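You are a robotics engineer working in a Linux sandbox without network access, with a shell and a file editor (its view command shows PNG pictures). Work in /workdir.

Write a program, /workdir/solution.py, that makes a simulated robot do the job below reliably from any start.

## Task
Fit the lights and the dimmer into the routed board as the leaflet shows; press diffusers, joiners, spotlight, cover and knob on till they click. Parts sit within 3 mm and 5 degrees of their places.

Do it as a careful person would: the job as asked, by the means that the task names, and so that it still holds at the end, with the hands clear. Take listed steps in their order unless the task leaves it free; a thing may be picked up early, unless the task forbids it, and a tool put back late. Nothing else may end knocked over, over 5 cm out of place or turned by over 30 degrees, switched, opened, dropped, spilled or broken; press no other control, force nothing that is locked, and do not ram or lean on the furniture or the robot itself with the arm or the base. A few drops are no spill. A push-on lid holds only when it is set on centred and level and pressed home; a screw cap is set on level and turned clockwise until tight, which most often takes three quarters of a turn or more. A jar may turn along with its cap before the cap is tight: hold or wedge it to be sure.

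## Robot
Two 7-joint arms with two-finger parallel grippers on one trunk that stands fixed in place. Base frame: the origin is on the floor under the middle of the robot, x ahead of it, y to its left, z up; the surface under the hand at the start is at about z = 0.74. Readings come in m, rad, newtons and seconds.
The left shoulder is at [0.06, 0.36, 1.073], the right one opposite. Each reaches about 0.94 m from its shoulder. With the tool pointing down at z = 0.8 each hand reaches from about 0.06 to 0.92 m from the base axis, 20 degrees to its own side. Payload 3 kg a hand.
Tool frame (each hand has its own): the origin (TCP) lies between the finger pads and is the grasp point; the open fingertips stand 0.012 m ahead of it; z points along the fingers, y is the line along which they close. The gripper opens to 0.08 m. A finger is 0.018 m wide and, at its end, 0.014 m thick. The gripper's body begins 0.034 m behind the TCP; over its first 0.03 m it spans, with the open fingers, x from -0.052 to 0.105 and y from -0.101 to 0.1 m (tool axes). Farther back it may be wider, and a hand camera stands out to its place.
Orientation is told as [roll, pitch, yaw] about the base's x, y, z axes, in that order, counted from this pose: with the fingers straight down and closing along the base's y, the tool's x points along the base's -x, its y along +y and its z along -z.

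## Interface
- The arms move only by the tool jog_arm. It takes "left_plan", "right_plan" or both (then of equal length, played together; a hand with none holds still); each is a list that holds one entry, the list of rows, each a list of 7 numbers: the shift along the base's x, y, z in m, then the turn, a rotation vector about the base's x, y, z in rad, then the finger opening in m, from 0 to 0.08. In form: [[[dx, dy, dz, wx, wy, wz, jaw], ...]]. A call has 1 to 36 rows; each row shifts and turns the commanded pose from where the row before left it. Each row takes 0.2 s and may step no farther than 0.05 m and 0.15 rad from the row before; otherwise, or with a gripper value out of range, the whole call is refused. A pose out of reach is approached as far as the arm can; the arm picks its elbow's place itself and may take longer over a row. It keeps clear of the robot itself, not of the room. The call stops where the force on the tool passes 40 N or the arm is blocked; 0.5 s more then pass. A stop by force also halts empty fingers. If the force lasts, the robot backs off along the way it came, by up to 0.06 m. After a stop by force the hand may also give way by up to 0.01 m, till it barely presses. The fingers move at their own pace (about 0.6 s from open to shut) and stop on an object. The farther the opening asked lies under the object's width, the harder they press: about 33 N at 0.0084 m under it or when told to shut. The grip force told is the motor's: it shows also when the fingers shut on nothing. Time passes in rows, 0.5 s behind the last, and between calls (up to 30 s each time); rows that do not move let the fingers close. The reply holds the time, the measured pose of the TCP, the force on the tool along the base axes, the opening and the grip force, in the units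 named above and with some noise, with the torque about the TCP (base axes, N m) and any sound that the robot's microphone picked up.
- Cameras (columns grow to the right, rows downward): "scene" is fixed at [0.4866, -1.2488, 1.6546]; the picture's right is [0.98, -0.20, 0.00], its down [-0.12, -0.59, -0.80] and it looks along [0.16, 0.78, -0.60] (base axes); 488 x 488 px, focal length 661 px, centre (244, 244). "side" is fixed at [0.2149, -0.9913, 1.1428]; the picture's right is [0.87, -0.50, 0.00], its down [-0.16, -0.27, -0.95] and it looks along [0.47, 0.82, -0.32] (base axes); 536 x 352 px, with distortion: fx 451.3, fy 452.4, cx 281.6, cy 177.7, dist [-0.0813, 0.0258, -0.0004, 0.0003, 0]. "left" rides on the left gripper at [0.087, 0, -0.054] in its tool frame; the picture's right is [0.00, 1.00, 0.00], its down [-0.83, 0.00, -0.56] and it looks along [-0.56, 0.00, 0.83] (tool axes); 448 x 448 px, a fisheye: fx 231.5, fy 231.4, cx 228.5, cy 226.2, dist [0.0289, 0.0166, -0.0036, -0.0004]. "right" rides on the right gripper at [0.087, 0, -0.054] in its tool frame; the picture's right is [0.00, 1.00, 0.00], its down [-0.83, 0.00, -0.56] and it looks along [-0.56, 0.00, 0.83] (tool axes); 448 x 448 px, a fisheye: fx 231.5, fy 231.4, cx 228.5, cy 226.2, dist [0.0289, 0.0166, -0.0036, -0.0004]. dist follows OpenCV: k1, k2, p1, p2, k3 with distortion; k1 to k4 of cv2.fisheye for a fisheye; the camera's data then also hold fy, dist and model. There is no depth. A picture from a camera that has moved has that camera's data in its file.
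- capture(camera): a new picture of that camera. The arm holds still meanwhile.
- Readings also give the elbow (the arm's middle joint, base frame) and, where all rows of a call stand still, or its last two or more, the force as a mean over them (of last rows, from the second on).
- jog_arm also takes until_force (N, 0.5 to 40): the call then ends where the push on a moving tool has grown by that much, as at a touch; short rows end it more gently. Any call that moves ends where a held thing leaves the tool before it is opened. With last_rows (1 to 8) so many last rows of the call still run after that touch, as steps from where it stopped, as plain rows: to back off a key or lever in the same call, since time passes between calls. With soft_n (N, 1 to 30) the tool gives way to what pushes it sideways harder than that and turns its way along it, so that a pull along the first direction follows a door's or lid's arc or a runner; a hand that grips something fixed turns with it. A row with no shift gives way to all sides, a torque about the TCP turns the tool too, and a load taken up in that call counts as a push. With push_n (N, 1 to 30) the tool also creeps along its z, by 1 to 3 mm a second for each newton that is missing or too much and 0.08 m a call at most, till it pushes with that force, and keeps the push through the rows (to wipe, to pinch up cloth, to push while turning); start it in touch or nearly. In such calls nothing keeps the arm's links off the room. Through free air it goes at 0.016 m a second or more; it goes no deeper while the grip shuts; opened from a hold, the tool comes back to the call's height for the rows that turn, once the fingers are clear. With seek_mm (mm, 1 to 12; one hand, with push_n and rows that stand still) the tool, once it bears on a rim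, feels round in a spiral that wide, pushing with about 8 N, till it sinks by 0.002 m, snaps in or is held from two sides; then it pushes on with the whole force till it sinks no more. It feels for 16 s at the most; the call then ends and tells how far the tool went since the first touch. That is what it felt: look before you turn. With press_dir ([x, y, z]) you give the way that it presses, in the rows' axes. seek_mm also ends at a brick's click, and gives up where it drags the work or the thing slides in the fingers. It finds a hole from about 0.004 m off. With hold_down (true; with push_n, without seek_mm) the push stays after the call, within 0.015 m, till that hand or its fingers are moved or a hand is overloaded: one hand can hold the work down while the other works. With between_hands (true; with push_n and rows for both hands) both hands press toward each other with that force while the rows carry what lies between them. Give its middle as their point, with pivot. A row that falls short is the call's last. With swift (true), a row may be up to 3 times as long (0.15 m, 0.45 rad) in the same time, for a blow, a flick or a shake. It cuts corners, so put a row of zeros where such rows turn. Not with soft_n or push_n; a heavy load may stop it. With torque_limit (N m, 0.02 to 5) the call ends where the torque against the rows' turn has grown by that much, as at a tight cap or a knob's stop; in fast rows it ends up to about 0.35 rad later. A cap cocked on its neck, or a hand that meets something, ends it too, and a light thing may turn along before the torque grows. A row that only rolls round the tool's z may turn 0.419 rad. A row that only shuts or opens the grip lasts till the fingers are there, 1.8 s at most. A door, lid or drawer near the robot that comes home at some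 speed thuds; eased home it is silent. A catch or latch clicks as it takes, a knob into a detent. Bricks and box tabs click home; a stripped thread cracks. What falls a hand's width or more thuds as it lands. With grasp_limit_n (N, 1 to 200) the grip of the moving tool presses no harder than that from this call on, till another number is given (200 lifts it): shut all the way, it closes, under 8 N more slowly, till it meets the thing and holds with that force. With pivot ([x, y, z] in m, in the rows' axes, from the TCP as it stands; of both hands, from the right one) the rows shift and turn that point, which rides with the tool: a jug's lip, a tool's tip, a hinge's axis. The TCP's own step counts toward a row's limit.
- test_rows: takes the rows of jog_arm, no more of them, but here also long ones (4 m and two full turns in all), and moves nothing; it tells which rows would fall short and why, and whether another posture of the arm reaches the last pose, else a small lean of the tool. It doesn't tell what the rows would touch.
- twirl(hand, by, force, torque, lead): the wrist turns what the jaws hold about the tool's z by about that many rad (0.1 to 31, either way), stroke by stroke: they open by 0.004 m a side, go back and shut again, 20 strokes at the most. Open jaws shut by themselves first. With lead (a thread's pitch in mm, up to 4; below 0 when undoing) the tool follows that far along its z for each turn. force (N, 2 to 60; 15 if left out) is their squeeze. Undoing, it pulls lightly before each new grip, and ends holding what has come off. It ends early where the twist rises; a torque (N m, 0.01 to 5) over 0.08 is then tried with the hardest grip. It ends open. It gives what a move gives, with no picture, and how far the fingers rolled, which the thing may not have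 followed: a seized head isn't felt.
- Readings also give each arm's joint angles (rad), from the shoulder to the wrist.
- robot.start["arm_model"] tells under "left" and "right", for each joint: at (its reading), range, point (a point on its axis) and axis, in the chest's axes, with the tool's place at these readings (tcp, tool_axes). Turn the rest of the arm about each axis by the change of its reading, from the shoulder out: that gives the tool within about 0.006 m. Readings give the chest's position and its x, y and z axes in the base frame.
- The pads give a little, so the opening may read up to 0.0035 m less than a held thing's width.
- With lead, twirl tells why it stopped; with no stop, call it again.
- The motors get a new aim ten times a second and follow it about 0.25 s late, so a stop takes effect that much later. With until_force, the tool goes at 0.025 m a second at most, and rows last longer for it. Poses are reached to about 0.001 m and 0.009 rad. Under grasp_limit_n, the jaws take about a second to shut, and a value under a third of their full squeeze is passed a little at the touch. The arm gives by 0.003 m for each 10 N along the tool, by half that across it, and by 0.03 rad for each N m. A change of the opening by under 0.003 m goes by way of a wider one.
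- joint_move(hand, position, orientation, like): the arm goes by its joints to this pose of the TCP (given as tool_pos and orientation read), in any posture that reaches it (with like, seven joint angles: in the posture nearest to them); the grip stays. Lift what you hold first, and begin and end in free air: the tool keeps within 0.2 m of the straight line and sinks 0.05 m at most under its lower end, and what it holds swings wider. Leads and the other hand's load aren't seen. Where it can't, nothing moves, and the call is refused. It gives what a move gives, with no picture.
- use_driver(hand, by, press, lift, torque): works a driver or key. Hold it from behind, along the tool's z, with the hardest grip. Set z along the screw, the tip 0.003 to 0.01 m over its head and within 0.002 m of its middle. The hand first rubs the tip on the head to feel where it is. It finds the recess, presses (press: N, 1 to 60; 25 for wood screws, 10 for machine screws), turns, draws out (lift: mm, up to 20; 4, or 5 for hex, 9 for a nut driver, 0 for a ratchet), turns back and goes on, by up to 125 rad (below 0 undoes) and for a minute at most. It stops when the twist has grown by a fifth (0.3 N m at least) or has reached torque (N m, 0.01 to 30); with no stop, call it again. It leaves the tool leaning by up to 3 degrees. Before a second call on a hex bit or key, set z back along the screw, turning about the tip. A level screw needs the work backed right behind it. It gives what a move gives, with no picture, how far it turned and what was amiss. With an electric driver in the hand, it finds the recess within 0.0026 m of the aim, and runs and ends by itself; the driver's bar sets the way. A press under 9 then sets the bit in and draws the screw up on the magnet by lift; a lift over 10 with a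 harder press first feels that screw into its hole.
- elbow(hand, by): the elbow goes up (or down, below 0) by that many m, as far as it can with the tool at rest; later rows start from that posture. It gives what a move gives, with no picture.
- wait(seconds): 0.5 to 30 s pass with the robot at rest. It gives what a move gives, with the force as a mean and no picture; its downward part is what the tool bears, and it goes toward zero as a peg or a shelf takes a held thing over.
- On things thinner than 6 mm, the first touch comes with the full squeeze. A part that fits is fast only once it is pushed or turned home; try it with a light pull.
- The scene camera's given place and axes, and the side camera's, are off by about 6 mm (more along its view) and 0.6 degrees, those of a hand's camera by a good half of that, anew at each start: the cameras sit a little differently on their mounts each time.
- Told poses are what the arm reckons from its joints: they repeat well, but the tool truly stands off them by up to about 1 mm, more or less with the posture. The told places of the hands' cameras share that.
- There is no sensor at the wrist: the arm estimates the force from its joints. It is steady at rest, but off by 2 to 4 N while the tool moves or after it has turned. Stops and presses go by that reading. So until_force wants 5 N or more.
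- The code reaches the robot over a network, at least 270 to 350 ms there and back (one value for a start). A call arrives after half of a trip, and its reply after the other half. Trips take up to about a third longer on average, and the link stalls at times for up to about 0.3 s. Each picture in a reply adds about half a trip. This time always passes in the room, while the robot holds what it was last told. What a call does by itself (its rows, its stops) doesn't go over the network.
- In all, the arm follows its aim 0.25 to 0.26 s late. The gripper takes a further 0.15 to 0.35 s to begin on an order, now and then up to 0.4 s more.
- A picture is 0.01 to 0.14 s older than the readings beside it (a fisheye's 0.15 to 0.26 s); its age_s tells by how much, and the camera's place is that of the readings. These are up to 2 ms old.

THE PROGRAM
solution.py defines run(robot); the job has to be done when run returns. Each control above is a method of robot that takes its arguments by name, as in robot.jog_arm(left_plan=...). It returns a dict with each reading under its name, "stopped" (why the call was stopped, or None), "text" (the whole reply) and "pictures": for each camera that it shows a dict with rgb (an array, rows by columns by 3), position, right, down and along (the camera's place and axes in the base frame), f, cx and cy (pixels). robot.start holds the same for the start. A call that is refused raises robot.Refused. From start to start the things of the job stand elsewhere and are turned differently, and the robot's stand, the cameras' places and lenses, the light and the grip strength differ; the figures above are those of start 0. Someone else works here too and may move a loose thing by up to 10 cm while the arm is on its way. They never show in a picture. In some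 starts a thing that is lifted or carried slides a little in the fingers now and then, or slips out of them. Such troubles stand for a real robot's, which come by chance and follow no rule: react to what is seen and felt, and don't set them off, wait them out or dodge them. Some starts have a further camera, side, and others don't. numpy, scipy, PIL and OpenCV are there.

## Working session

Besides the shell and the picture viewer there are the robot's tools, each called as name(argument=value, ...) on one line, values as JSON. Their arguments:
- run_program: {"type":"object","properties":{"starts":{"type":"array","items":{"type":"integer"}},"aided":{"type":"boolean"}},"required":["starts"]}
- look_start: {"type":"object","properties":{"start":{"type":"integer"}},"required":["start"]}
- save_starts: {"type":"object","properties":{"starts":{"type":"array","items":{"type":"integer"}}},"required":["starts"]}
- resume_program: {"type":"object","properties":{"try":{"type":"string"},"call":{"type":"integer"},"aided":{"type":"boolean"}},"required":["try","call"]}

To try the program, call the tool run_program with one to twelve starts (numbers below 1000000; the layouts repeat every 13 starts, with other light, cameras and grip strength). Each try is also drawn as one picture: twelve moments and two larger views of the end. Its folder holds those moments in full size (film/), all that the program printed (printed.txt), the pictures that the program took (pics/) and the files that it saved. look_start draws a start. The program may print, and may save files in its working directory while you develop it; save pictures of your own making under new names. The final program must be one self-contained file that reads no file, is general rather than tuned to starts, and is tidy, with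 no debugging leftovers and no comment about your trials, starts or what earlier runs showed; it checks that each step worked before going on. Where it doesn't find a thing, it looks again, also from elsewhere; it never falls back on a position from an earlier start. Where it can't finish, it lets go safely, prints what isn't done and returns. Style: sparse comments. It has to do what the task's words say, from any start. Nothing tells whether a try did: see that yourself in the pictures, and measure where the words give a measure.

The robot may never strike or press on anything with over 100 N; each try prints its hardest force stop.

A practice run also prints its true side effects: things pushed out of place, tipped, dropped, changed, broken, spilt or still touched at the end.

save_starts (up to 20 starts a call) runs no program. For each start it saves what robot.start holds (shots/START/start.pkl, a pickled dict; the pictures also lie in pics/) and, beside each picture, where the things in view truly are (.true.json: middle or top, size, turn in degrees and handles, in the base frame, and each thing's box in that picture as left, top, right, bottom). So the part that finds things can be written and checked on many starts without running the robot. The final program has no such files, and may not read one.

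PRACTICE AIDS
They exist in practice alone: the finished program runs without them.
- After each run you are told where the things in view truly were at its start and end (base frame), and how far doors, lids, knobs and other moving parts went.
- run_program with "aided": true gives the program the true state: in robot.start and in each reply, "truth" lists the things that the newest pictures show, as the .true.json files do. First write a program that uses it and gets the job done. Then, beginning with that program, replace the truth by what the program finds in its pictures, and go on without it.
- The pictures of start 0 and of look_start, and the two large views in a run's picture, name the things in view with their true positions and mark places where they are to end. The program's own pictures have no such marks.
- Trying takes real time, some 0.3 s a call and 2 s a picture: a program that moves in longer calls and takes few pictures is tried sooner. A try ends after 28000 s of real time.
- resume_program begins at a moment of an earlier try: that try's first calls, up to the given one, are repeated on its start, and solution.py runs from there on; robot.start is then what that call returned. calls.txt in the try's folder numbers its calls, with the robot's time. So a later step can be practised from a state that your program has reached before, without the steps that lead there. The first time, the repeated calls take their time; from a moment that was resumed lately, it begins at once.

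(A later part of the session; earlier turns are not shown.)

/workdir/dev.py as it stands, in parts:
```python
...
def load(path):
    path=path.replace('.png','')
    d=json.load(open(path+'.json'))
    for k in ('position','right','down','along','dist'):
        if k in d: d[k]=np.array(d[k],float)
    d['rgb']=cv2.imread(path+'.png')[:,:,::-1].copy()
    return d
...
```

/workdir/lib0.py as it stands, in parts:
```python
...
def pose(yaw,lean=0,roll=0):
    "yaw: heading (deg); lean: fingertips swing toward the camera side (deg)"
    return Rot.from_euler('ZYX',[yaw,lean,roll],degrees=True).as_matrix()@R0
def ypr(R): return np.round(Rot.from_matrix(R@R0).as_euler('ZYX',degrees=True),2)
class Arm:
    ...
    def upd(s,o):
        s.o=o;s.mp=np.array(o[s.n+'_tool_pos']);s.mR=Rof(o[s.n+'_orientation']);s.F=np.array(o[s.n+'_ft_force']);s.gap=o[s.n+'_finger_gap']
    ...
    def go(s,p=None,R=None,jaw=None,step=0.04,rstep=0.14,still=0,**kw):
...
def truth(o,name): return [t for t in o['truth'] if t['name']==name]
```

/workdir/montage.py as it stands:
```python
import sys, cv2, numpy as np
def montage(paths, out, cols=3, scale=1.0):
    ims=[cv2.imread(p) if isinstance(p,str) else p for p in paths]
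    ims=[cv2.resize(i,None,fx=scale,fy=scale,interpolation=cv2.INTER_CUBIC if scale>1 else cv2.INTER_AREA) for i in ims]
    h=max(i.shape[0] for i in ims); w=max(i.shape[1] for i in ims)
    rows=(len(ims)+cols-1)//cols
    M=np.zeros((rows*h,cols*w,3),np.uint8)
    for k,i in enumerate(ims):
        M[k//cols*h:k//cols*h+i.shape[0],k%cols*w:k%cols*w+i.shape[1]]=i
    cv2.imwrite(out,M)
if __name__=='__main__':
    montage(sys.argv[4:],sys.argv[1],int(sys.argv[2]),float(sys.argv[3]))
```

View /workdir/v/a.png

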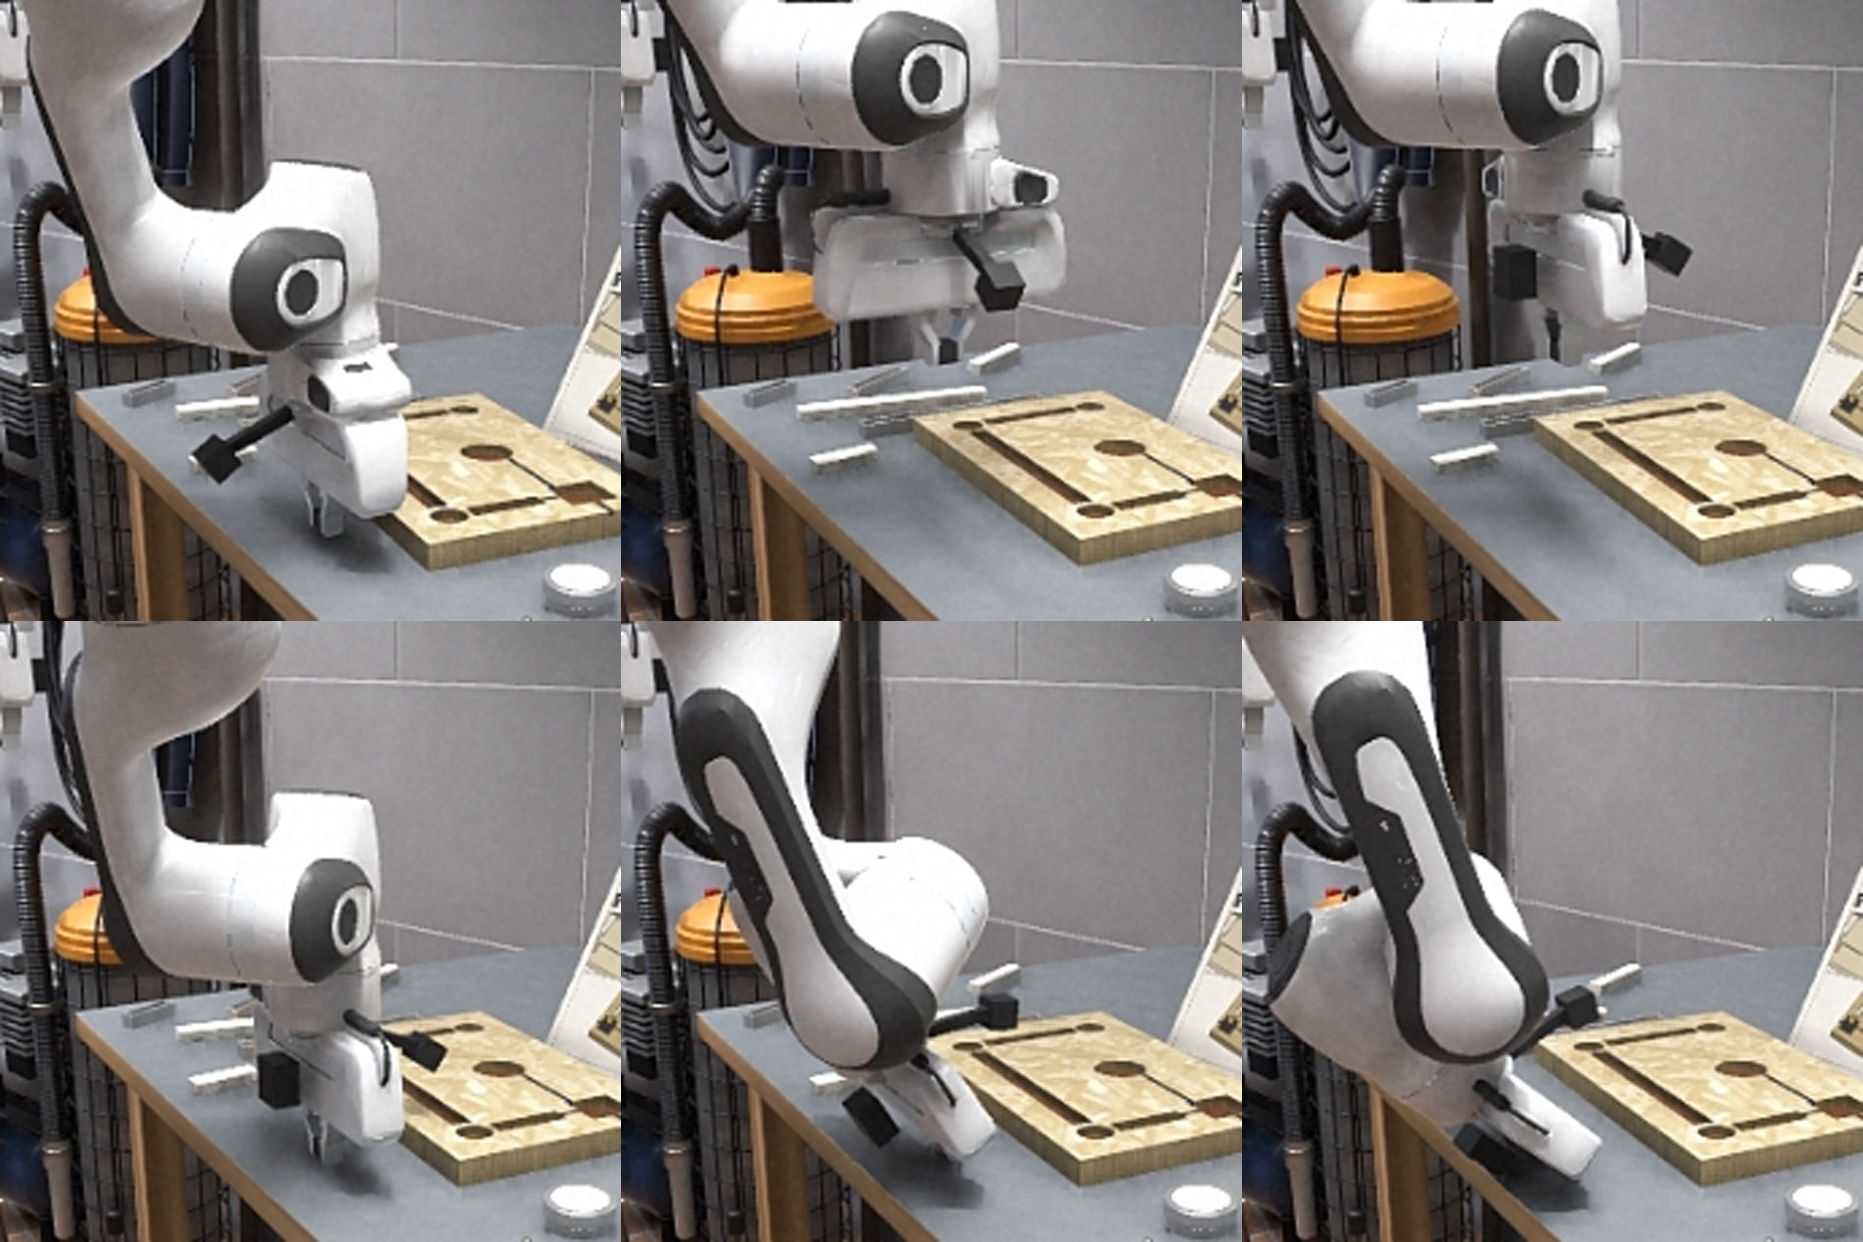

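View /workdir/v/b.png

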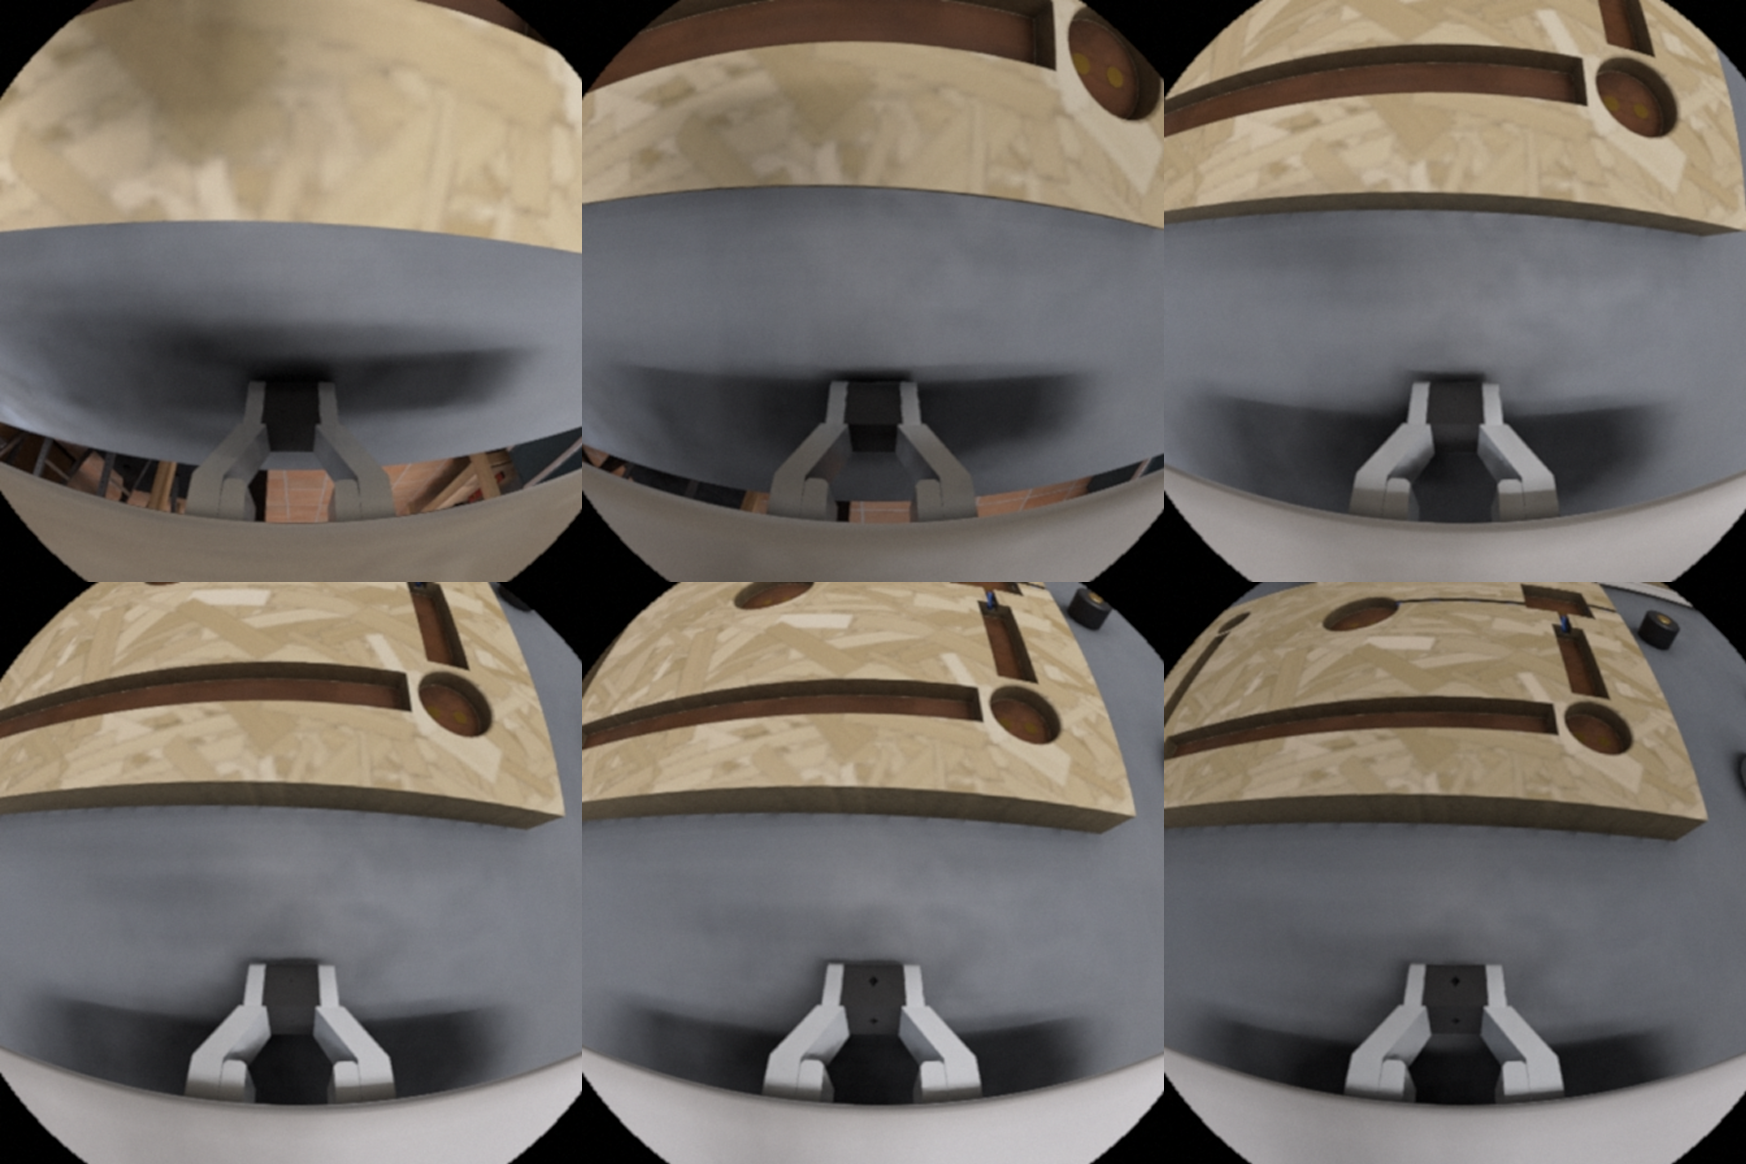

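```bash
cd /workdir; cat >> lib0.py <<'E'
np.set_printoptions(suppress=True,precision=4,linewidth=200)
SHOTS=[]
def snap(A,tag):
    o=A.r.capture(camera=A.n)
    d=np.array(o[A.n+'_tool_pos'])-A.mp
    A.upd(o)
    c=dict(o['pictures'][A.n]); c.update(tag=tag,hand=A.n,tool=A.mp.copy(),R=A.mR.copy(),q=o[A.n+'_joint angles'],gap=A.gap,truth=o.get('truth'),time=o['time'])
    SHOTS.append(c); print('snap',tag,'drift',np.round(d*1000,1),'err',np.round((A.mp-A.p)*1000,1),ypr(A.mR),o[A.n+'_joint angles'])
    return c
def dump(): pickle.dump(SHOTS,open('shots.pkl','wb'))
def turn(A,p,y0,y1,lean=0):
    n=int(abs(y1-y0)//100)+1; p0=A.p.copy()
    for k in range(1,n+1):
        o=A.go(p0+(np.array(p)-p0)*k/n,pose(y0+(y1-y0)*k/n,lean))
    return o
E
cat lib0.py > solution.py; cat >> solution.py <<'E'
def run(robot):
    L=Arm(robot,'left');A=Arm(robot,'right')
    b=np.array(truth(robot.start,'routed board')[0]['centre'])
    L.go([0.5,0.45,1.05])
    for H,sg in ((A,1),(L,-1)):
        y=0
        for (x,yy,z,yaw,lean) in [(0.74,-0.1,0.98,0,0),(0.76,-0.12,0.87,0,0),(0.76,-0.12,0.9,0,-20),(0.74,-0.1,0.88,-70,0),(0.74,-0.1,0.88,60,0),(0.72,-0.06,0.88,120,0),(0.72,-0.1,0.98,120,20),(0.68,-0.1,0.88,180,0),(0.72,-0.1,0.9,180,20),(0.7,-0.1,0.98,200,10)]:
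            turn(H,[x,yy*sg if sg>0 else 0.02,z],y,yaw*sg,lean); y=yaw*sg
            snap(H,'board')
        turn(H,[0.6,-0.4*sg,1.0],y,0)
    T=robot.start['truth']
    for t in T[1:]:
        c=np.array(t['centre']); H=L if c[1]>-0.05 else A; sg=-1 if H is L else 1
        if np.hypot(c[0]-0.06,abs(c[1])-0.36)>0.78: continue
        y=0
        for yaw,dz,back,lean in ((0,0.1,0.0,0),(0,0.055,0,0),(90*sg,0.055,0.0,0),(180*sg,0.06,0.02,10)):
            R=pose(yaw); p=c.copy();p[2]=0.74+dz+(0.03 if t['name']=='dimmer module' else 0); p-=R[:,0]*back
            if yaw==0 and dz==0.1: H.go([H.p[0],H.p[1],0.9]); H.go([p[0],p[1],0.9],pose(0))
            if c[1]<-0.5: p[2]=max(p[2],0.84)
            o=turn(H,p,y,yaw,lean);y=yaw
            snap(H,t['name'])
        turn(H,[p[0],p[1],0.9],y,0)
    dump()
E
```

```text
(no output)
```

run_program(starts=[7], aided=true)

```text
start 7: the program crashed; ended at 5 s after 3 calls; force stops 0; side effects: none; picture: runs/004_start7/film.png
truly, at the start (base frame, m): routed board middle [0.778, -0.037, 0.752], turned -88.0 degrees; long light bar middle [0.721, 0.19, 0.748], turned -4.0 degrees; medium light bar middle [0.911, 0.297, 0.748], turned 34.0 degrees; short light bar middle [0.637, 0.309, 0.748], turned 107.0 degrees; dimmer module middle [0.77, -0.405, 0.759], turned 135.0 degrees; long diffuser middle [0.62, 0.014, 0.748], turned 90.0 degrees; medium diffuser middle [0.791, 0.259, 0.748], turned -173.0 degrees; short diffuser middle [0.781, 0.336, 0.748], turned 11.0 degrees; round joiner middle [0.659, -0.439, 0.751], turned -180.0 degrees; round joiner middle [0.62, -0.149, 0.751], turned -7.0 degrees; round joiner middle [0.615, -0.317, 0.751], turned -98.0 degrees; round spotlight middle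 [0.844, -0.31, 0.751], turned -136.0 degrees; dimmer cover middle [0.719, -0.326, 0.747], turned 104.0 degrees; dimmer knob middle [0.85, -0.432, 0.749], turned -94.0 degrees
truly, at the end (base frame, m): routed board middle [0.778, -0.037, 0.752], turned -88.0 degrees; long light bar middle [0.721, 0.19, 0.748], turned -4.0 degrees; medium light bar middle [0.911, 0.297, 0.748], turned 34.0 degrees; short light bar middle [0.637, 0.309, 0.748], turned 107.0 degrees; dimmer module middle [0.77, -0.405, 0.759], turned 135.0 degrees; long diffuser middle [0.62, 0.014, 0.748], turned 90.0 degrees; medium diffuser middle [0.791, 0.259, 0.748], turned -173.0 degrees; short diffuser middle [0.781, 0.336, 0.748], turned 11.0 degrees; round joiner middle [0.659, -0.439, 0.751], turned -180.0 degrees; round joiner middle [0.62, -0.149, 0.751], turned -7.0 degrees; round joiner middle [0.615, -0.317, 0.751], turned -98.0 degrees; round spotlight middle [0.844, -0.31, 0.751], turned -136.0 degrees; dimmer cover middle [0.719, -0.326, 0.747], turned 104.0 degrees; dimmer knob middle [0.85, -0.432, 0.749], turned -94.0 degrees; light panel leaflet middle [1.042, -0.05, 0.873], turned -83.0 degrees
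Traceback (most recent call last):
  File "solution.py", line 59, in run
    snap(H,'board')
    ~~~~^^^^^^^^^^^
  File "solution.py", line 40, in snap
    d=np.array(o[A.n+'_tool_pos'])-A.mp
               ~^^^^^^^^^^^^^^^^^
KeyError: 'right_tool_pos'
```

```bash
cd /workdir; python3 - <<'E'
for f in ('lib0.py','solution.py'):
    s=open(f).read()
    s=s.replace("""    o=A.r.capture(camera=A.n)
    d=np.array(o[A.n+'_tool_pos'])-A.mp
    A.upd(o)
    c=dict(o['pictures'][A.n]);""","""    o=A.r.wait(seconds=0.5)
    d=np.array(o[A.n+'_tool_pos'])-A.mp
    A.upd(o)
    k=A.r.capture(camera=A.n); o['truth']=k.get('truth')
    c=dict(k['pictures'][A.n]);""")
    open(f,'w').write(s)
E
```

```text
(no output)
```

run_program(starts=[7], aided=true)

```text
start 7: the program ran to its end; ended at 354 s after 229 calls; force stops 0; side effects: none; picture: runs/005_start7/film.png
truly, at the start (base frame, m): routed board middle [0.778, -0.037, 0.752], turned -88.0 degrees; long light bar middle [0.721, 0.19, 0.748], turned -4.0 degrees; medium light bar middle [0.911, 0.297, 0.748], turned 34.0 degrees; short light bar middle [0.637, 0.309, 0.748], turned 107.0 degrees; dimmer module middle [0.77, -0.405, 0.759], turned 135.0 degrees; long diffuser middle [0.62, 0.014, 0.748], turned 90.0 degrees; medium diffuser middle [0.791, 0.259, 0.748], turned -173.0 degrees; short diffuser middle [0.781, 0.336, 0.748], turned 11.0 degrees; round joiner middle [0.659, -0.439, 0.751], turned -180.0 degrees; round joiner middle [0.62, -0.149, 0.751], turned -7.0 degrees; round joiner middle [0.615, -0.317, 0.751], turned -98.0 degrees; round spotlight middle [0.844, -0.31, 0.751], turned -136.0 degrees; dimmer cover middle [0.719, -0.326, 0.747], turned 104.0 degrees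; dimmer knob middle [0.85, -0.432, 0.749], turned -94.0 degrees
truly, at the end (base frame, m): routed board middle [0.778, -0.037, 0.752], turned -88.0 degrees; long light bar middle [0.721, 0.19, 0.748], turned -4.0 degrees; medium light bar middle [0.911, 0.297, 0.748], turned 34.0 degrees; short light bar middle [0.637, 0.309, 0.748], turned 107.0 degrees; dimmer module middle [0.77, -0.405, 0.759], turned 135.0 degrees; long diffuser middle [0.62, 0.014, 0.748], turned 90.0 degrees; medium diffuser middle [0.791, 0.259, 0.748], turned -173.0 degrees; short diffuser middle [0.781, 0.336, 0.748], turned 11.0 degrees; round joiner middle [0.659, -0.439, 0.751], turned -180.0 degrees; round joiner middle [0.62, -0.149, 0.751], turned -7.0 degrees; round joiner middle [0.615, -0.317, 0.751], turned -98.0 degrees; round spotlight middle [0.844, -0.31, 0.751], turned -136.0 degrees; dimmer cover middle [0.719, -0.326, 0.747], turned 104.0 degrees; dimmer knob middle [0.85, -0.432, 0.749], turned -94.0 degrees; red plug middle [0.75, -0.625, 0.747], turned 90.0 degrees; black plug middle [0.658, -0.645, 0.747], turned 90.0 degrees
] [-0.11  0.   -0.23] [-0.218, 0.923, 0.319, 1.429, -0.339, 0.843, 0.209]
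snap short diffuser drift [-0.2 -0.4  0. ] err [-0.7  0.5  2. ] [-89.78  -0.11   0.11] [-0.405, 1.0, 0.578, 1.415, -0.62, 0.909, -1.222]
snap short diffuser drift [ 0.3 -0.4  0.2] err [-1.   0.4  1.4] [-179.79    9.8     0.  ] [-0.621, 0.983, 0.759, 1.649, -0.972, 0.723, -2.557]
snap round joiner drift [-0.1  0.1 -0.3] err [-0.3  0.5 -1.6] [-0.29  0.    0.11] [-0.393, 0.524, 0.264, 2.009, -0.218, 0.635, 0.017]
snap round joiner drift [ 0.  -0.1  0.1] err [-0.2  0.6 -1.9] [-0.29  0.    0.11] [-0.367, 0.62, 0.23, 1.99, -0.25, 0.559, 0.038]
snap round joiner drift [-0.1 -0.3  0.1] err [-0.6  0.7 -1.9] [89.78  0.   -0.11] [-0.656, 0.693, 0.522, 1.972, -0.574, 0.625, -1.325]
snap round joiner drift [-0.1 -0.3  0. ] err [-0.7  0.4 -2.2] [179.79   9.91  -0.11] [-0.925, 0.721, 0.721, 2.115, -0.993, 0.464, -2.611]
snap round joiner drift [ 0.  -0.1 -0.7] err [-0.8  0.8 -1.3] [-0.11  0.    0.06] [-0.089, 0.546, 0.454, 2.026, -0.382, 0.649, 0.618]
snap round joiner drift [-0.3 -0.3 -0.4] err [-1.1  0.8 -1.4] [-0.11  0.    0.06] [-0.047, 0.641, 0.398, 2.005, -0.435, 0.578, 0.651]
snap round joiner drift [0.  0.  0.1] err [-1.   0.9 -1.5] [89.9  -0.11 -0.11] [-0.3, 0.742, 0.663, 1.977, -0.73, 0.674, -0.738]
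snap round joiner drift [ 0.  -0.4 -0.2] err [-1.6  1.3 -1.6] [-179.98    9.91   -0.17] [-0.469, 0.756, 0.808, 2.107, -1.166, 0.592, -1.967]
snap round joiner drift [0.  0.1 0. ] err [-1.7  0.5 -0.6] [ 0.06 -0.23  0.17] [-0.393, 0.443, 0.452, 2.194, -0.347, 0.569, 0.316]
snap round joiner drift [-0.1  0.   0.2] err [-1.4  1.2 -0.9] [ 0.06 -0.23  0.17] [-0.36, 0.553, 0.405, 2.169, -0.442, 0.494, 0.38]
snap round joiner drift [ 0.3 -0.2 -0.6] err [-1.2  1.  -0.8] [89.9  -0.11  0.  ] [-0.639, 0.656, 0.677, 2.136, -0.742, 0.599, -0.99]
snap round joiner drift [-0.1  0.  -0.3] err [-1.4  0.9 -0.6] [179.68   9.8   -0.11] [-0.831, 0.668, 0.806, 2.26, -1.171, 0.471, -2.236]
snap dimmer cover drift [-0.2 -0.3 -0.2] err [-1.4  0.6  0. ] [ 0.11 -0.11  0.17] [-0.394, 0.707, 0.496, 1.765, -0.449, 0.782, 0.323]
snap dimmer cover drift [-0.2  0.  -0.2] err [-1.5  0.8  0.1] [ 0.11 -0.11  0.17] [-0.361, 0.789, 0.45, 1.745, -0.483, 0.716, 0.342]
snap dimmer cover drift [ 0.1  0.1 -0.2] err [-1.5  0.8 -0.2] [89.84 -0.11  0.11] [-0.564, 0.895, 0.695, 1.719, -0.752, 0.817, -1.079]
snap dimmer cover drift [0.  0.1 0.1] err [-1.9  0.7 -0.7] [179.91   9.91   0.29] [-0.766, 0.913, 0.853, 1.897, -1.134, 0.681, -2.388]
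```

```bash
cd /workdir; ls runs/005_start7; head -24 runs/005_start7/printed.txt | cut -c1-170; python3 -c "
from dev import *
S=pickle.load(open('runs/005_start7/shots.pkl','rb'))
print(len(S))
np.set_printoptions(suppress=True,precision=2,linewidth=200)
from scipy.spatial.transform import Rotation as Rot
for c in S[:20]:
    R=np.array([c['right'],c['down'],c['along']]).T
    print(c['hand'],c['R'].T@(c['position']-c['tool'])*1000, np.degrees(Rot.from_matrix(c['R'].T@R).as_rotvec()))
montage([c['rgb'][:,:,::-1] for c in S[:20]],'v/a.png',5,0.8)
"
```

```text
calls.txt
film
film.png
pics
printed.txt
shots.pkl
solution.py
snap board drift [-0.4 -0.9  0. ] err [-0.1 -0.3 -0.4] [ 0.   -0.11  0.11] [0.243, 0.654, 0.166, 1.36, -0.11, 1.133, 0.421]
snap board drift [-0.4  0.  -0.5] err [ 0.   0.4 -0.4] [ 0.   -0.11  0.11] [0.229, 0.834, 0.14, 1.344, -0.124, 0.97, 0.393]
snap board drift [ 0.2 -0.3 -0.1] err [ 0.1 -0.3 -0.4] [ -0.17 -20.11  -0.11] [0.312, 0.651, 0.026, 1.684, -0.278, 0.49, 0.559]
snap board drift [ 0.1 -0.1  0.1] err [ 0.2  0.1 -0.3] [-69.9   -0.11   0.06] [0.443, 0.773, -0.101, 1.419, 0.084, 0.951, 1.541]
snap board drift [-0.2  0.1 -0.3] err [ 0.6  0.2 -0.2] [59.99 -0.29  0.11] [0.14, 0.796, 0.297, 1.415, -0.25, 0.965, -0.553]
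snap board drift [ 0.1 -0.2 -0.2] err [ 0.5  0.  -0.6] [119.92   0.     0.23] [0.072, 0.831, 0.475, 1.415, -0.414, 1.0, -1.452]
snap board drift [0.1 0.4 0.3] err [ 0.1  0.1 -0.6] [119.92  19.88   0.11] [0.171, 0.607, 0.365, 1.489, -0.614, 1.141, -1.337]
snap board drift [0.  0.2 0.1] err [ 0.3  0.6 -0.2] [179.91  -0.29  -0.17] [-0.168, 0.731, 0.665, 1.689, -0.539, 0.916, -2.429]
snap board drift [0.1 0.  0. ] err [ 0.   0.5 -0.6] [179.79  19.88   0.11] [-0.087, 0.653, 0.522, 1.773, -0.806, 0.579, -2.206]
snap board drift [ 0.2  1.2 -0.4] err [-0.3  0.4 -0.2] [-159.8     9.8     0.23] [-0.284, 0.583, 0.787, 1.73, -0.546, 0.867, -2.78]
snap board drift [ 0.   0.  -0.2] err [ 1. -0.  1.] [0. 0. 0.] [0.436, 0.796, 0.044, 1.11, -0.033, 1.237, 0.478]
snap board drift [ 0.  -0.1 -0.1] err [0.9 0.3 1. ] [0. 0. 0.] [0.429, 0.997, 0.038, 1.035, -0.037, 1.108, 0.466]
snap board drift [0.1 0.1 0.1] err [ 0.7 -0.3  0.5] [  0.23 -20.11   0.  ] [0.534, 0.771, -0.082, 1.466, -0.185, 0.602, 0.623]
snap board drift [-0.3  0.4 -0.2] err [ 0.8  0.  -0.5] [70.07 -0.11  0.11] [0.586, 0.909, -0.187, 1.185, 0.166, 1.065, 1.611]
snap board drift [-0.1 -0.2  0.2] err [ 0.8 -0.2  0.2] [-59.59   0.     0.11] [0.333, 0.908, 0.197, 1.19, -0.18, 1.059, -0.496]
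snap board drift [ 0.   0.  -0.2] err [ 0.9 -0.1  0. ] [-119.92    0.11    0.11] [0.206, 0.864, 0.38, 1.314, -0.339, 1.023, -1.452]
snap board drift [ 0.2  0.4 -0.3] err [ 1.2 -0.3  0. ] [-119.69   19.82    0.  ] [0.384, 0.742, 0.255, 1.239, -0.548, 1.248, -1.319]
snap board drift [0.4 0.4 0.1] err [ 1.   0.1 -0.4] [-179.68   -0.17    0.  ] [0.073, 0.792, 0.543, 1.513, -0.461, 0.969, -2.386]
snap board drift [-0.2 -0.2 -0.5] err [ 0.7 -0.3 -0.2] [-179.68   20.      0.11] [0.152, 0.716, 0.401, 1.614, -0.71, 0.641, -2.182]
snap board drift [ 0.2 -0.5  0.3] err [ 1.  -0.4  0.2] [160.2   10.08  -0.11] [-0.017, 0.641, 0.637, 1.566, -0.501, 0.913, -2.716]
snap long light bar drift [0.1 0.  0. ] err [ 1.1  0.4 -0.3] [ 0.11 -0.11  0.11] [0.115, 0.707, 0.155, 1.662, -0.147, 0.784, 0.34]
snap long light bar drift [-0.2  0.  -0.2] err [ 1.   0.8 -0.5] [ 0.11 -0.11  0.11] [0.124, 0.791, 0.141, 1.644, -0.157, 0.716, 0.346]
snap long light bar drift [0.1 0.1 0.2] err [ 0.8  0.4 -0.2] [-89.61   0.11   0.  ] [-0.113, 0.845, 0.421, 1.628, -0.456, 0.768, -1.049]
snap long light bar drift [ 0.   0.2 -0.3] err [ 0.5  0.4 -0.5] [-179.68   10.03    0.  ] [-0.328, 0.826, 0.618, 1.819, -0.89, 0.6, -2.304]
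60
right [ 87.09  -0.39 -53.68] [-26.84 -26.86  86.95]
right [ 86.99  -0.49 -53.18] [-26.86 -26.89  86.94]
right [ 86.85  -0.41 -53.63] [-26.91 -26.76  86.99]
right [ 86.34  -0.47 -53.17] [-26.96 -26.74  87.02]
right [ 87.16   0.31 -53.14] [-26.8  -26.9   86.99]
right [ 86.75   0.64 -53.6 ] [-26.72 -26.8   87.04]
right [ 86.28   0.57 -53.44] [-26.64 -26.77  87.08]
right [ 85.93   0.3  -53.53] [-26.7  -26.69  87.01]
right [ 86.03   0.48 -53.53] [-26.66 -26.72  87.02]
right [ 85.98   0.24 -53.35] [-26.74 -26.7   87.04]
left [ 87.2  -0.2 -55.2] [-26.88 -26.9   86.97]
left [ 87.4  -0.1 -55.4] [-26.89 -26.92  86.96]
left [ 86.36   0.1  -55.26] [-26.83 -26.85  87.06]
left [ 86.8    0.73 -55.37] [-26.77 -26.81  86.99]
left [ 87.19  -0.66 -55.4 ] [-26.84 -26.76  87.04]
left [ 86.35  -0.6  -55.23] [-26.92 -26.7   86.97]
left [ 86.67  -0.38 -55.71] [-26.89 -26.71  87.05]
left [ 86.04  -0.02 -55.56] [-26.8  -26.72  87.02]
left [ 86.86   0.06 -55.33] [-26.74 -26.78  86.99]
left [ 86.1    0.19 -55.58] [-26.7  -26.75  87.  ]
```

View /workdir/v/a.png

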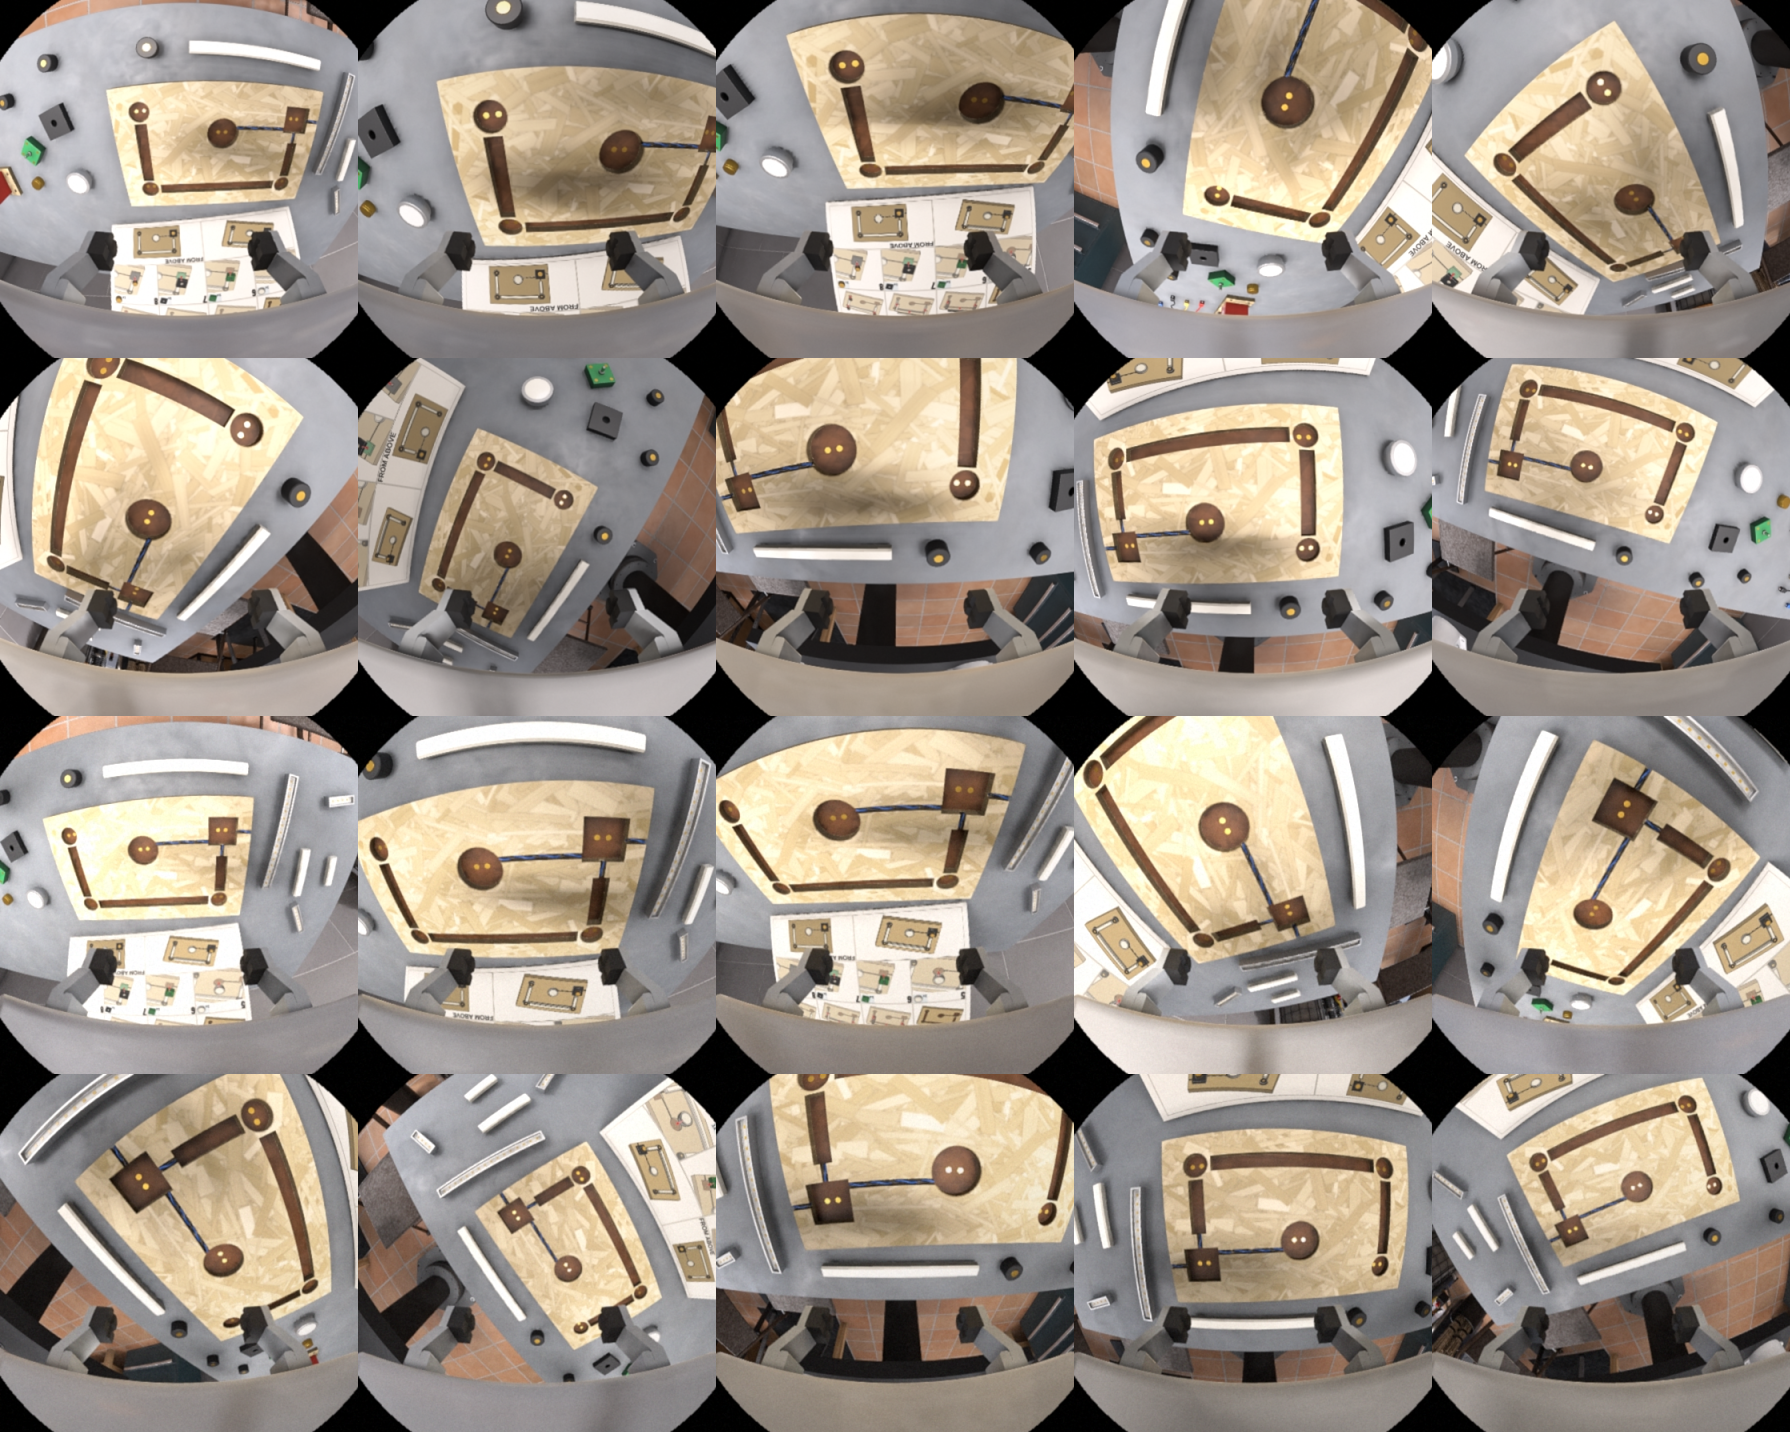

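```bash
cd /workdir; cat > ba.py <<'E'
from dev import *
from scipy.spatial.transform import Rotation as Rot
from scipy.optimize import least_squares
from scipy.ndimage import map_coordinates
import sys
np.set_printoptions(suppress=True,precision=3,linewidth=200)
def projq(c,q):
    r=np.hypot(q[...,0],q[...,1])+1e-12; th=np.arctan2(r,q[...,2]); k=c['dist']; t2=th*th
    s=th*(1+t2*(k[0]+t2*(k[1]+t2*(k[2]+t2*k[3]))))/r
    return np.stack([c['f']*q[...,0]*s+c['cx']-.5,c['fy']*q[...,1]*s+c['cy']-.5],-1)
# geometry mm: name:(x,y,w,h) or circle (x,y,d)
G0=dict(j1=(-125,70,31),j2=(125,70,31),j3=(125,-70,31),spot=(0,-30,49),long=(0,70,211,19),med=(125,0,19,103),short=(-125,18,19,67),mod=(-125,-54,45,45),board=(0,0,340,220))
def pts(G):
    P=[];N=[];K=[]
    for k,(n,g) in enumerate(G.items()):
        if len(g)==3:
            a=np.linspace(0,2*np.pi,40,endpoint=False); nn=np.c_[np.cos(a),np.sin(a)]
            P.append(np.array(g[:2])+nn*g[2]/2);N.append(nn);K+= [k]*40
        else:
            for ax in (0,1):
                m=max(4,int(G0[n][3-ax]/4)); f=1-4/G0[n][3-ax]
                for sg in (-1,1):
                    p=np.zeros((m,2));p[:,ax]=g[ax]+sg*g[2+ax]/2;p[:,1-ax]=g[1-ax]+np.linspace(-f,f,m)*g[3-ax]/2
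                    nn=np.zeros((m,2));nn[:,ax]=sg*(-1 if n=='board' else 1)
                    P.append(p);N.append(nn);K+=[k]*m
    P=np.vstack(P)/1000;N=np.vstack(N)
    return np.c_[P,np.zeros(len(P))],np.c_[N,np.zeros(len(N))],np.array(K)
def measure(c,R,t,P,N,L):
    p=projq(c,P@R.T+t); T=np.cross([0,0,1],N)
    tt=projq(c,(P+T*1e-4)@R.T+t)-p; tt/=np.linalg.norm(tt,axis=1)[:,None]
    n=np.c_[-tt[:,1],tt[:,0]]; nn=projq(c,(P+N*1e-4)@R.T+t)-p; n*=np.sign((n*nn).sum(1))[:,None]
    s=np.arange(-L,L+.01,.25)
    pr=0
    for a in (-1,0,1):
        X=p[:,None]+s[None,:,None]*n[:,None]+a*tt[:,None]
        pr=pr+map_coordinates(c['g'],[X[...,1],X[...,0]],order=3,prefilter=False,mode='nearest')/3
    d=(pr[:,4:]-pr[:,:-4]); s=s[2:-2]
    i=d.argmax(1).clip(1,len(s)-2); r=np.arange(len(i))
    a,b,cc=d[r,i-1],d[r,i],d[r,i+1]
    off=s[i]+.25*(0.5*(a-cc)/np.minimum(a-2*b+cc,-1e-9)).clip(-1,1)
    ok=(b>0.05*c['g'].max())&(np.hypot(p[:,0]-224,p[:,1]-224)<235)&(p>4).all(1)&(p<443).all(1)&(p[:,1]<350)&~((p[:,1]>280)&((abs(p[:,0]-95)<65)|(abs(p[:,0]-355)<65)))&(abs(off)<L-1)
    return p+off[:,None]*n,n,ok
def pnp(c,R,t,G,Ls=(8,5,3,3)):
    P,N,K=pts(G); bias=0
    for L in Ls:
        m,n,ok=measure(c,R,t,P,N,L); ok&=K<8
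        def res(x):
            R2=Rot.from_rotvec(x[:3]).as_matrix()@R
            return ((projq(c,P[ok]@R2.T+t+x[3:6])-m[ok])*n[ok]).sum(1)+x[6]
        r=least_squares(res,np.zeros(7),loss='cauchy',f_scale=0.15 if L<4 else 1,x_scale=[1e-2]*3+[1e-3]*3+[1])
        x=r.x; R=Rot.from_rotvec(x[:3]).as_matrix()@R; t=t+x[3:6]
    return R,t,x[6],1.48*np.median(abs(r.fun)),ok.sum()
def prep(c,gam=2.2):
    c['g']=((c['rgb']/255.)**gam).mean(2)
if __name__=='__main__':
    S=pickle.load(open('runs/005_start7/shots.pkl','rb'))[:20]
    Rb=Rot.from_euler('z',-88,degrees=True).as_matrix(); tb=np.array([0.778,-0.037,0.764])
    gam=float(sys.argv[1])
    for c in S:
        prep(c,gam); Rc=np.array([c['right'],c['down'],c['along']])
        c['Rq'],c['tq'],c['b'],sd,n=pnp(c,Rc@Rb,Rc@(tb-c['position']),G0,(12,8,5,3,3))
        print(c['hand'],'bias %.2f sd %.2f n %d'%(c['b'],sd,n))
    # joint geometry
    keys=list(G0); g0=np.concatenate([G0[k] for k in keys]).astype(float)
    def toG(g):
        G={};i=0
        for k in keys: G[k]=g[i:i+len(G0[k])];i+=len(G0[k])
        return G
    g=g0.copy()
    for it in range(3):
        P,N,K=pts(toG(g)); M=[measure(c,c['Rq'],c['tq'],P,N,2.5) for c in S]
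        def res(x):
            P,_,_=pts(toG(x[:len(g)])); out=[]
            for i,(c,(m,n,ok)) in enumerate(zip(S,M)):
                y=x[len(g)+7*i:][:7]; R2=Rot.from_rotvec(y[:3]).as_matrix()@c['Rq']
                out.append(((projq(c,P[ok]@R2.T+c['tq']+y[3:6])-m[ok])*n[ok]).sum(1)+y[6])
            out.append((x[len(g)-4:len(g)-1]-[0,0,340])*100); out.append([(x[1]-x[4])*100])
            out.append((x[len(g)+6::7].reshape(2,10)-x[len(g)+6::7].reshape(2,10).mean(1)[:,None]).ravel()*3)
            return np.concatenate(out)
        x0=np.r_[g,np.zeros(7*len(S))]
        r=least_squares(res,x0,loss='soft_l1',f_scale=0.1,x_scale='jac',max_nfev=12)
        g=r.x[:len(g)]
        for i,c in enumerate(S):
            y=r.x[len(g)+7*i:][:7]; c['Rq']=Rot.from_rotvec(y[:3]).as_matrix()@c['Rq']; c['tq']=c['tq']+y[3:6]; c['b']=y[6]
    print(toG(g),1.48*np.median(abs(r.fun)),np.array([c['b'] for c in S]))
    pickle.dump(S,open('ba.pkl','wb'))
E
time python3 ba.py 2.2
```

```text
right bias 0.13 sd 0.19 n 408
right bias 0.16 sd 0.20 n 357
right bias 0.14 sd 0.17 n 366
right bias 0.13 sd 0.14 n 259
right bias 0.14 sd 0.16 n 366
right bias 0.17 sd 0.14 n 353
right bias 0.18 sd 0.12 n 328
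right bias 0.30 sd 0.18 n 156
right bias 0.20 sd 0.18 n 407
right bias 0.15 sd 0.13 n 408
left bias -0.00 sd 0.21 n 411
left bias 0.13 sd 0.19 n 353
left bias 0.11 sd 0.19 n 373
left bias 0.11 sd 0.13 n 250
left bias 0.01 sd 0.21 n 356
left bias 0.17 sd 0.14 n 321
left bias 0.11 sd 0.13 n 354
left bias 0.30 sd 0.17 n 178
left bias 0.21 sd 0.18 n 402
left bias 0.15 sd 0.12 n 408
{'j1': array([-124.959,   69.656,   31.595]), 'j2': array([125.007,  69.656,  31.486]), 'j3': array([124.869, -70.126,  31.704]), 'spot': array([  0.055, -30.203,  49.762]), 'long': array([ -0.038,  69.974, 211.535,  19.474]), 'med': array([125.077,  -0.11 ,  19.452, 103.2  ]), 'short': array([-125.156,   17.858,   19.519,   67.431]), 'mod': array([-125.168,  -56.167,   45.63 ,   45.522]), 'board': array([  0.   ,  -0.021, 340.   , 219.725])} 0.12826104330307228 [-0.044 -0.029 -0.03  -0.093 -0.049 -0.085  0.007 -0.062 -0.051 -0.05  -0.154 -0.072 -0.078 -0.09  -0.099 -0.089 -0.044 -0.07  -0.007 -0.018]
real	0m11.732s
user	0m16.556s
sys	0m0.348s
```

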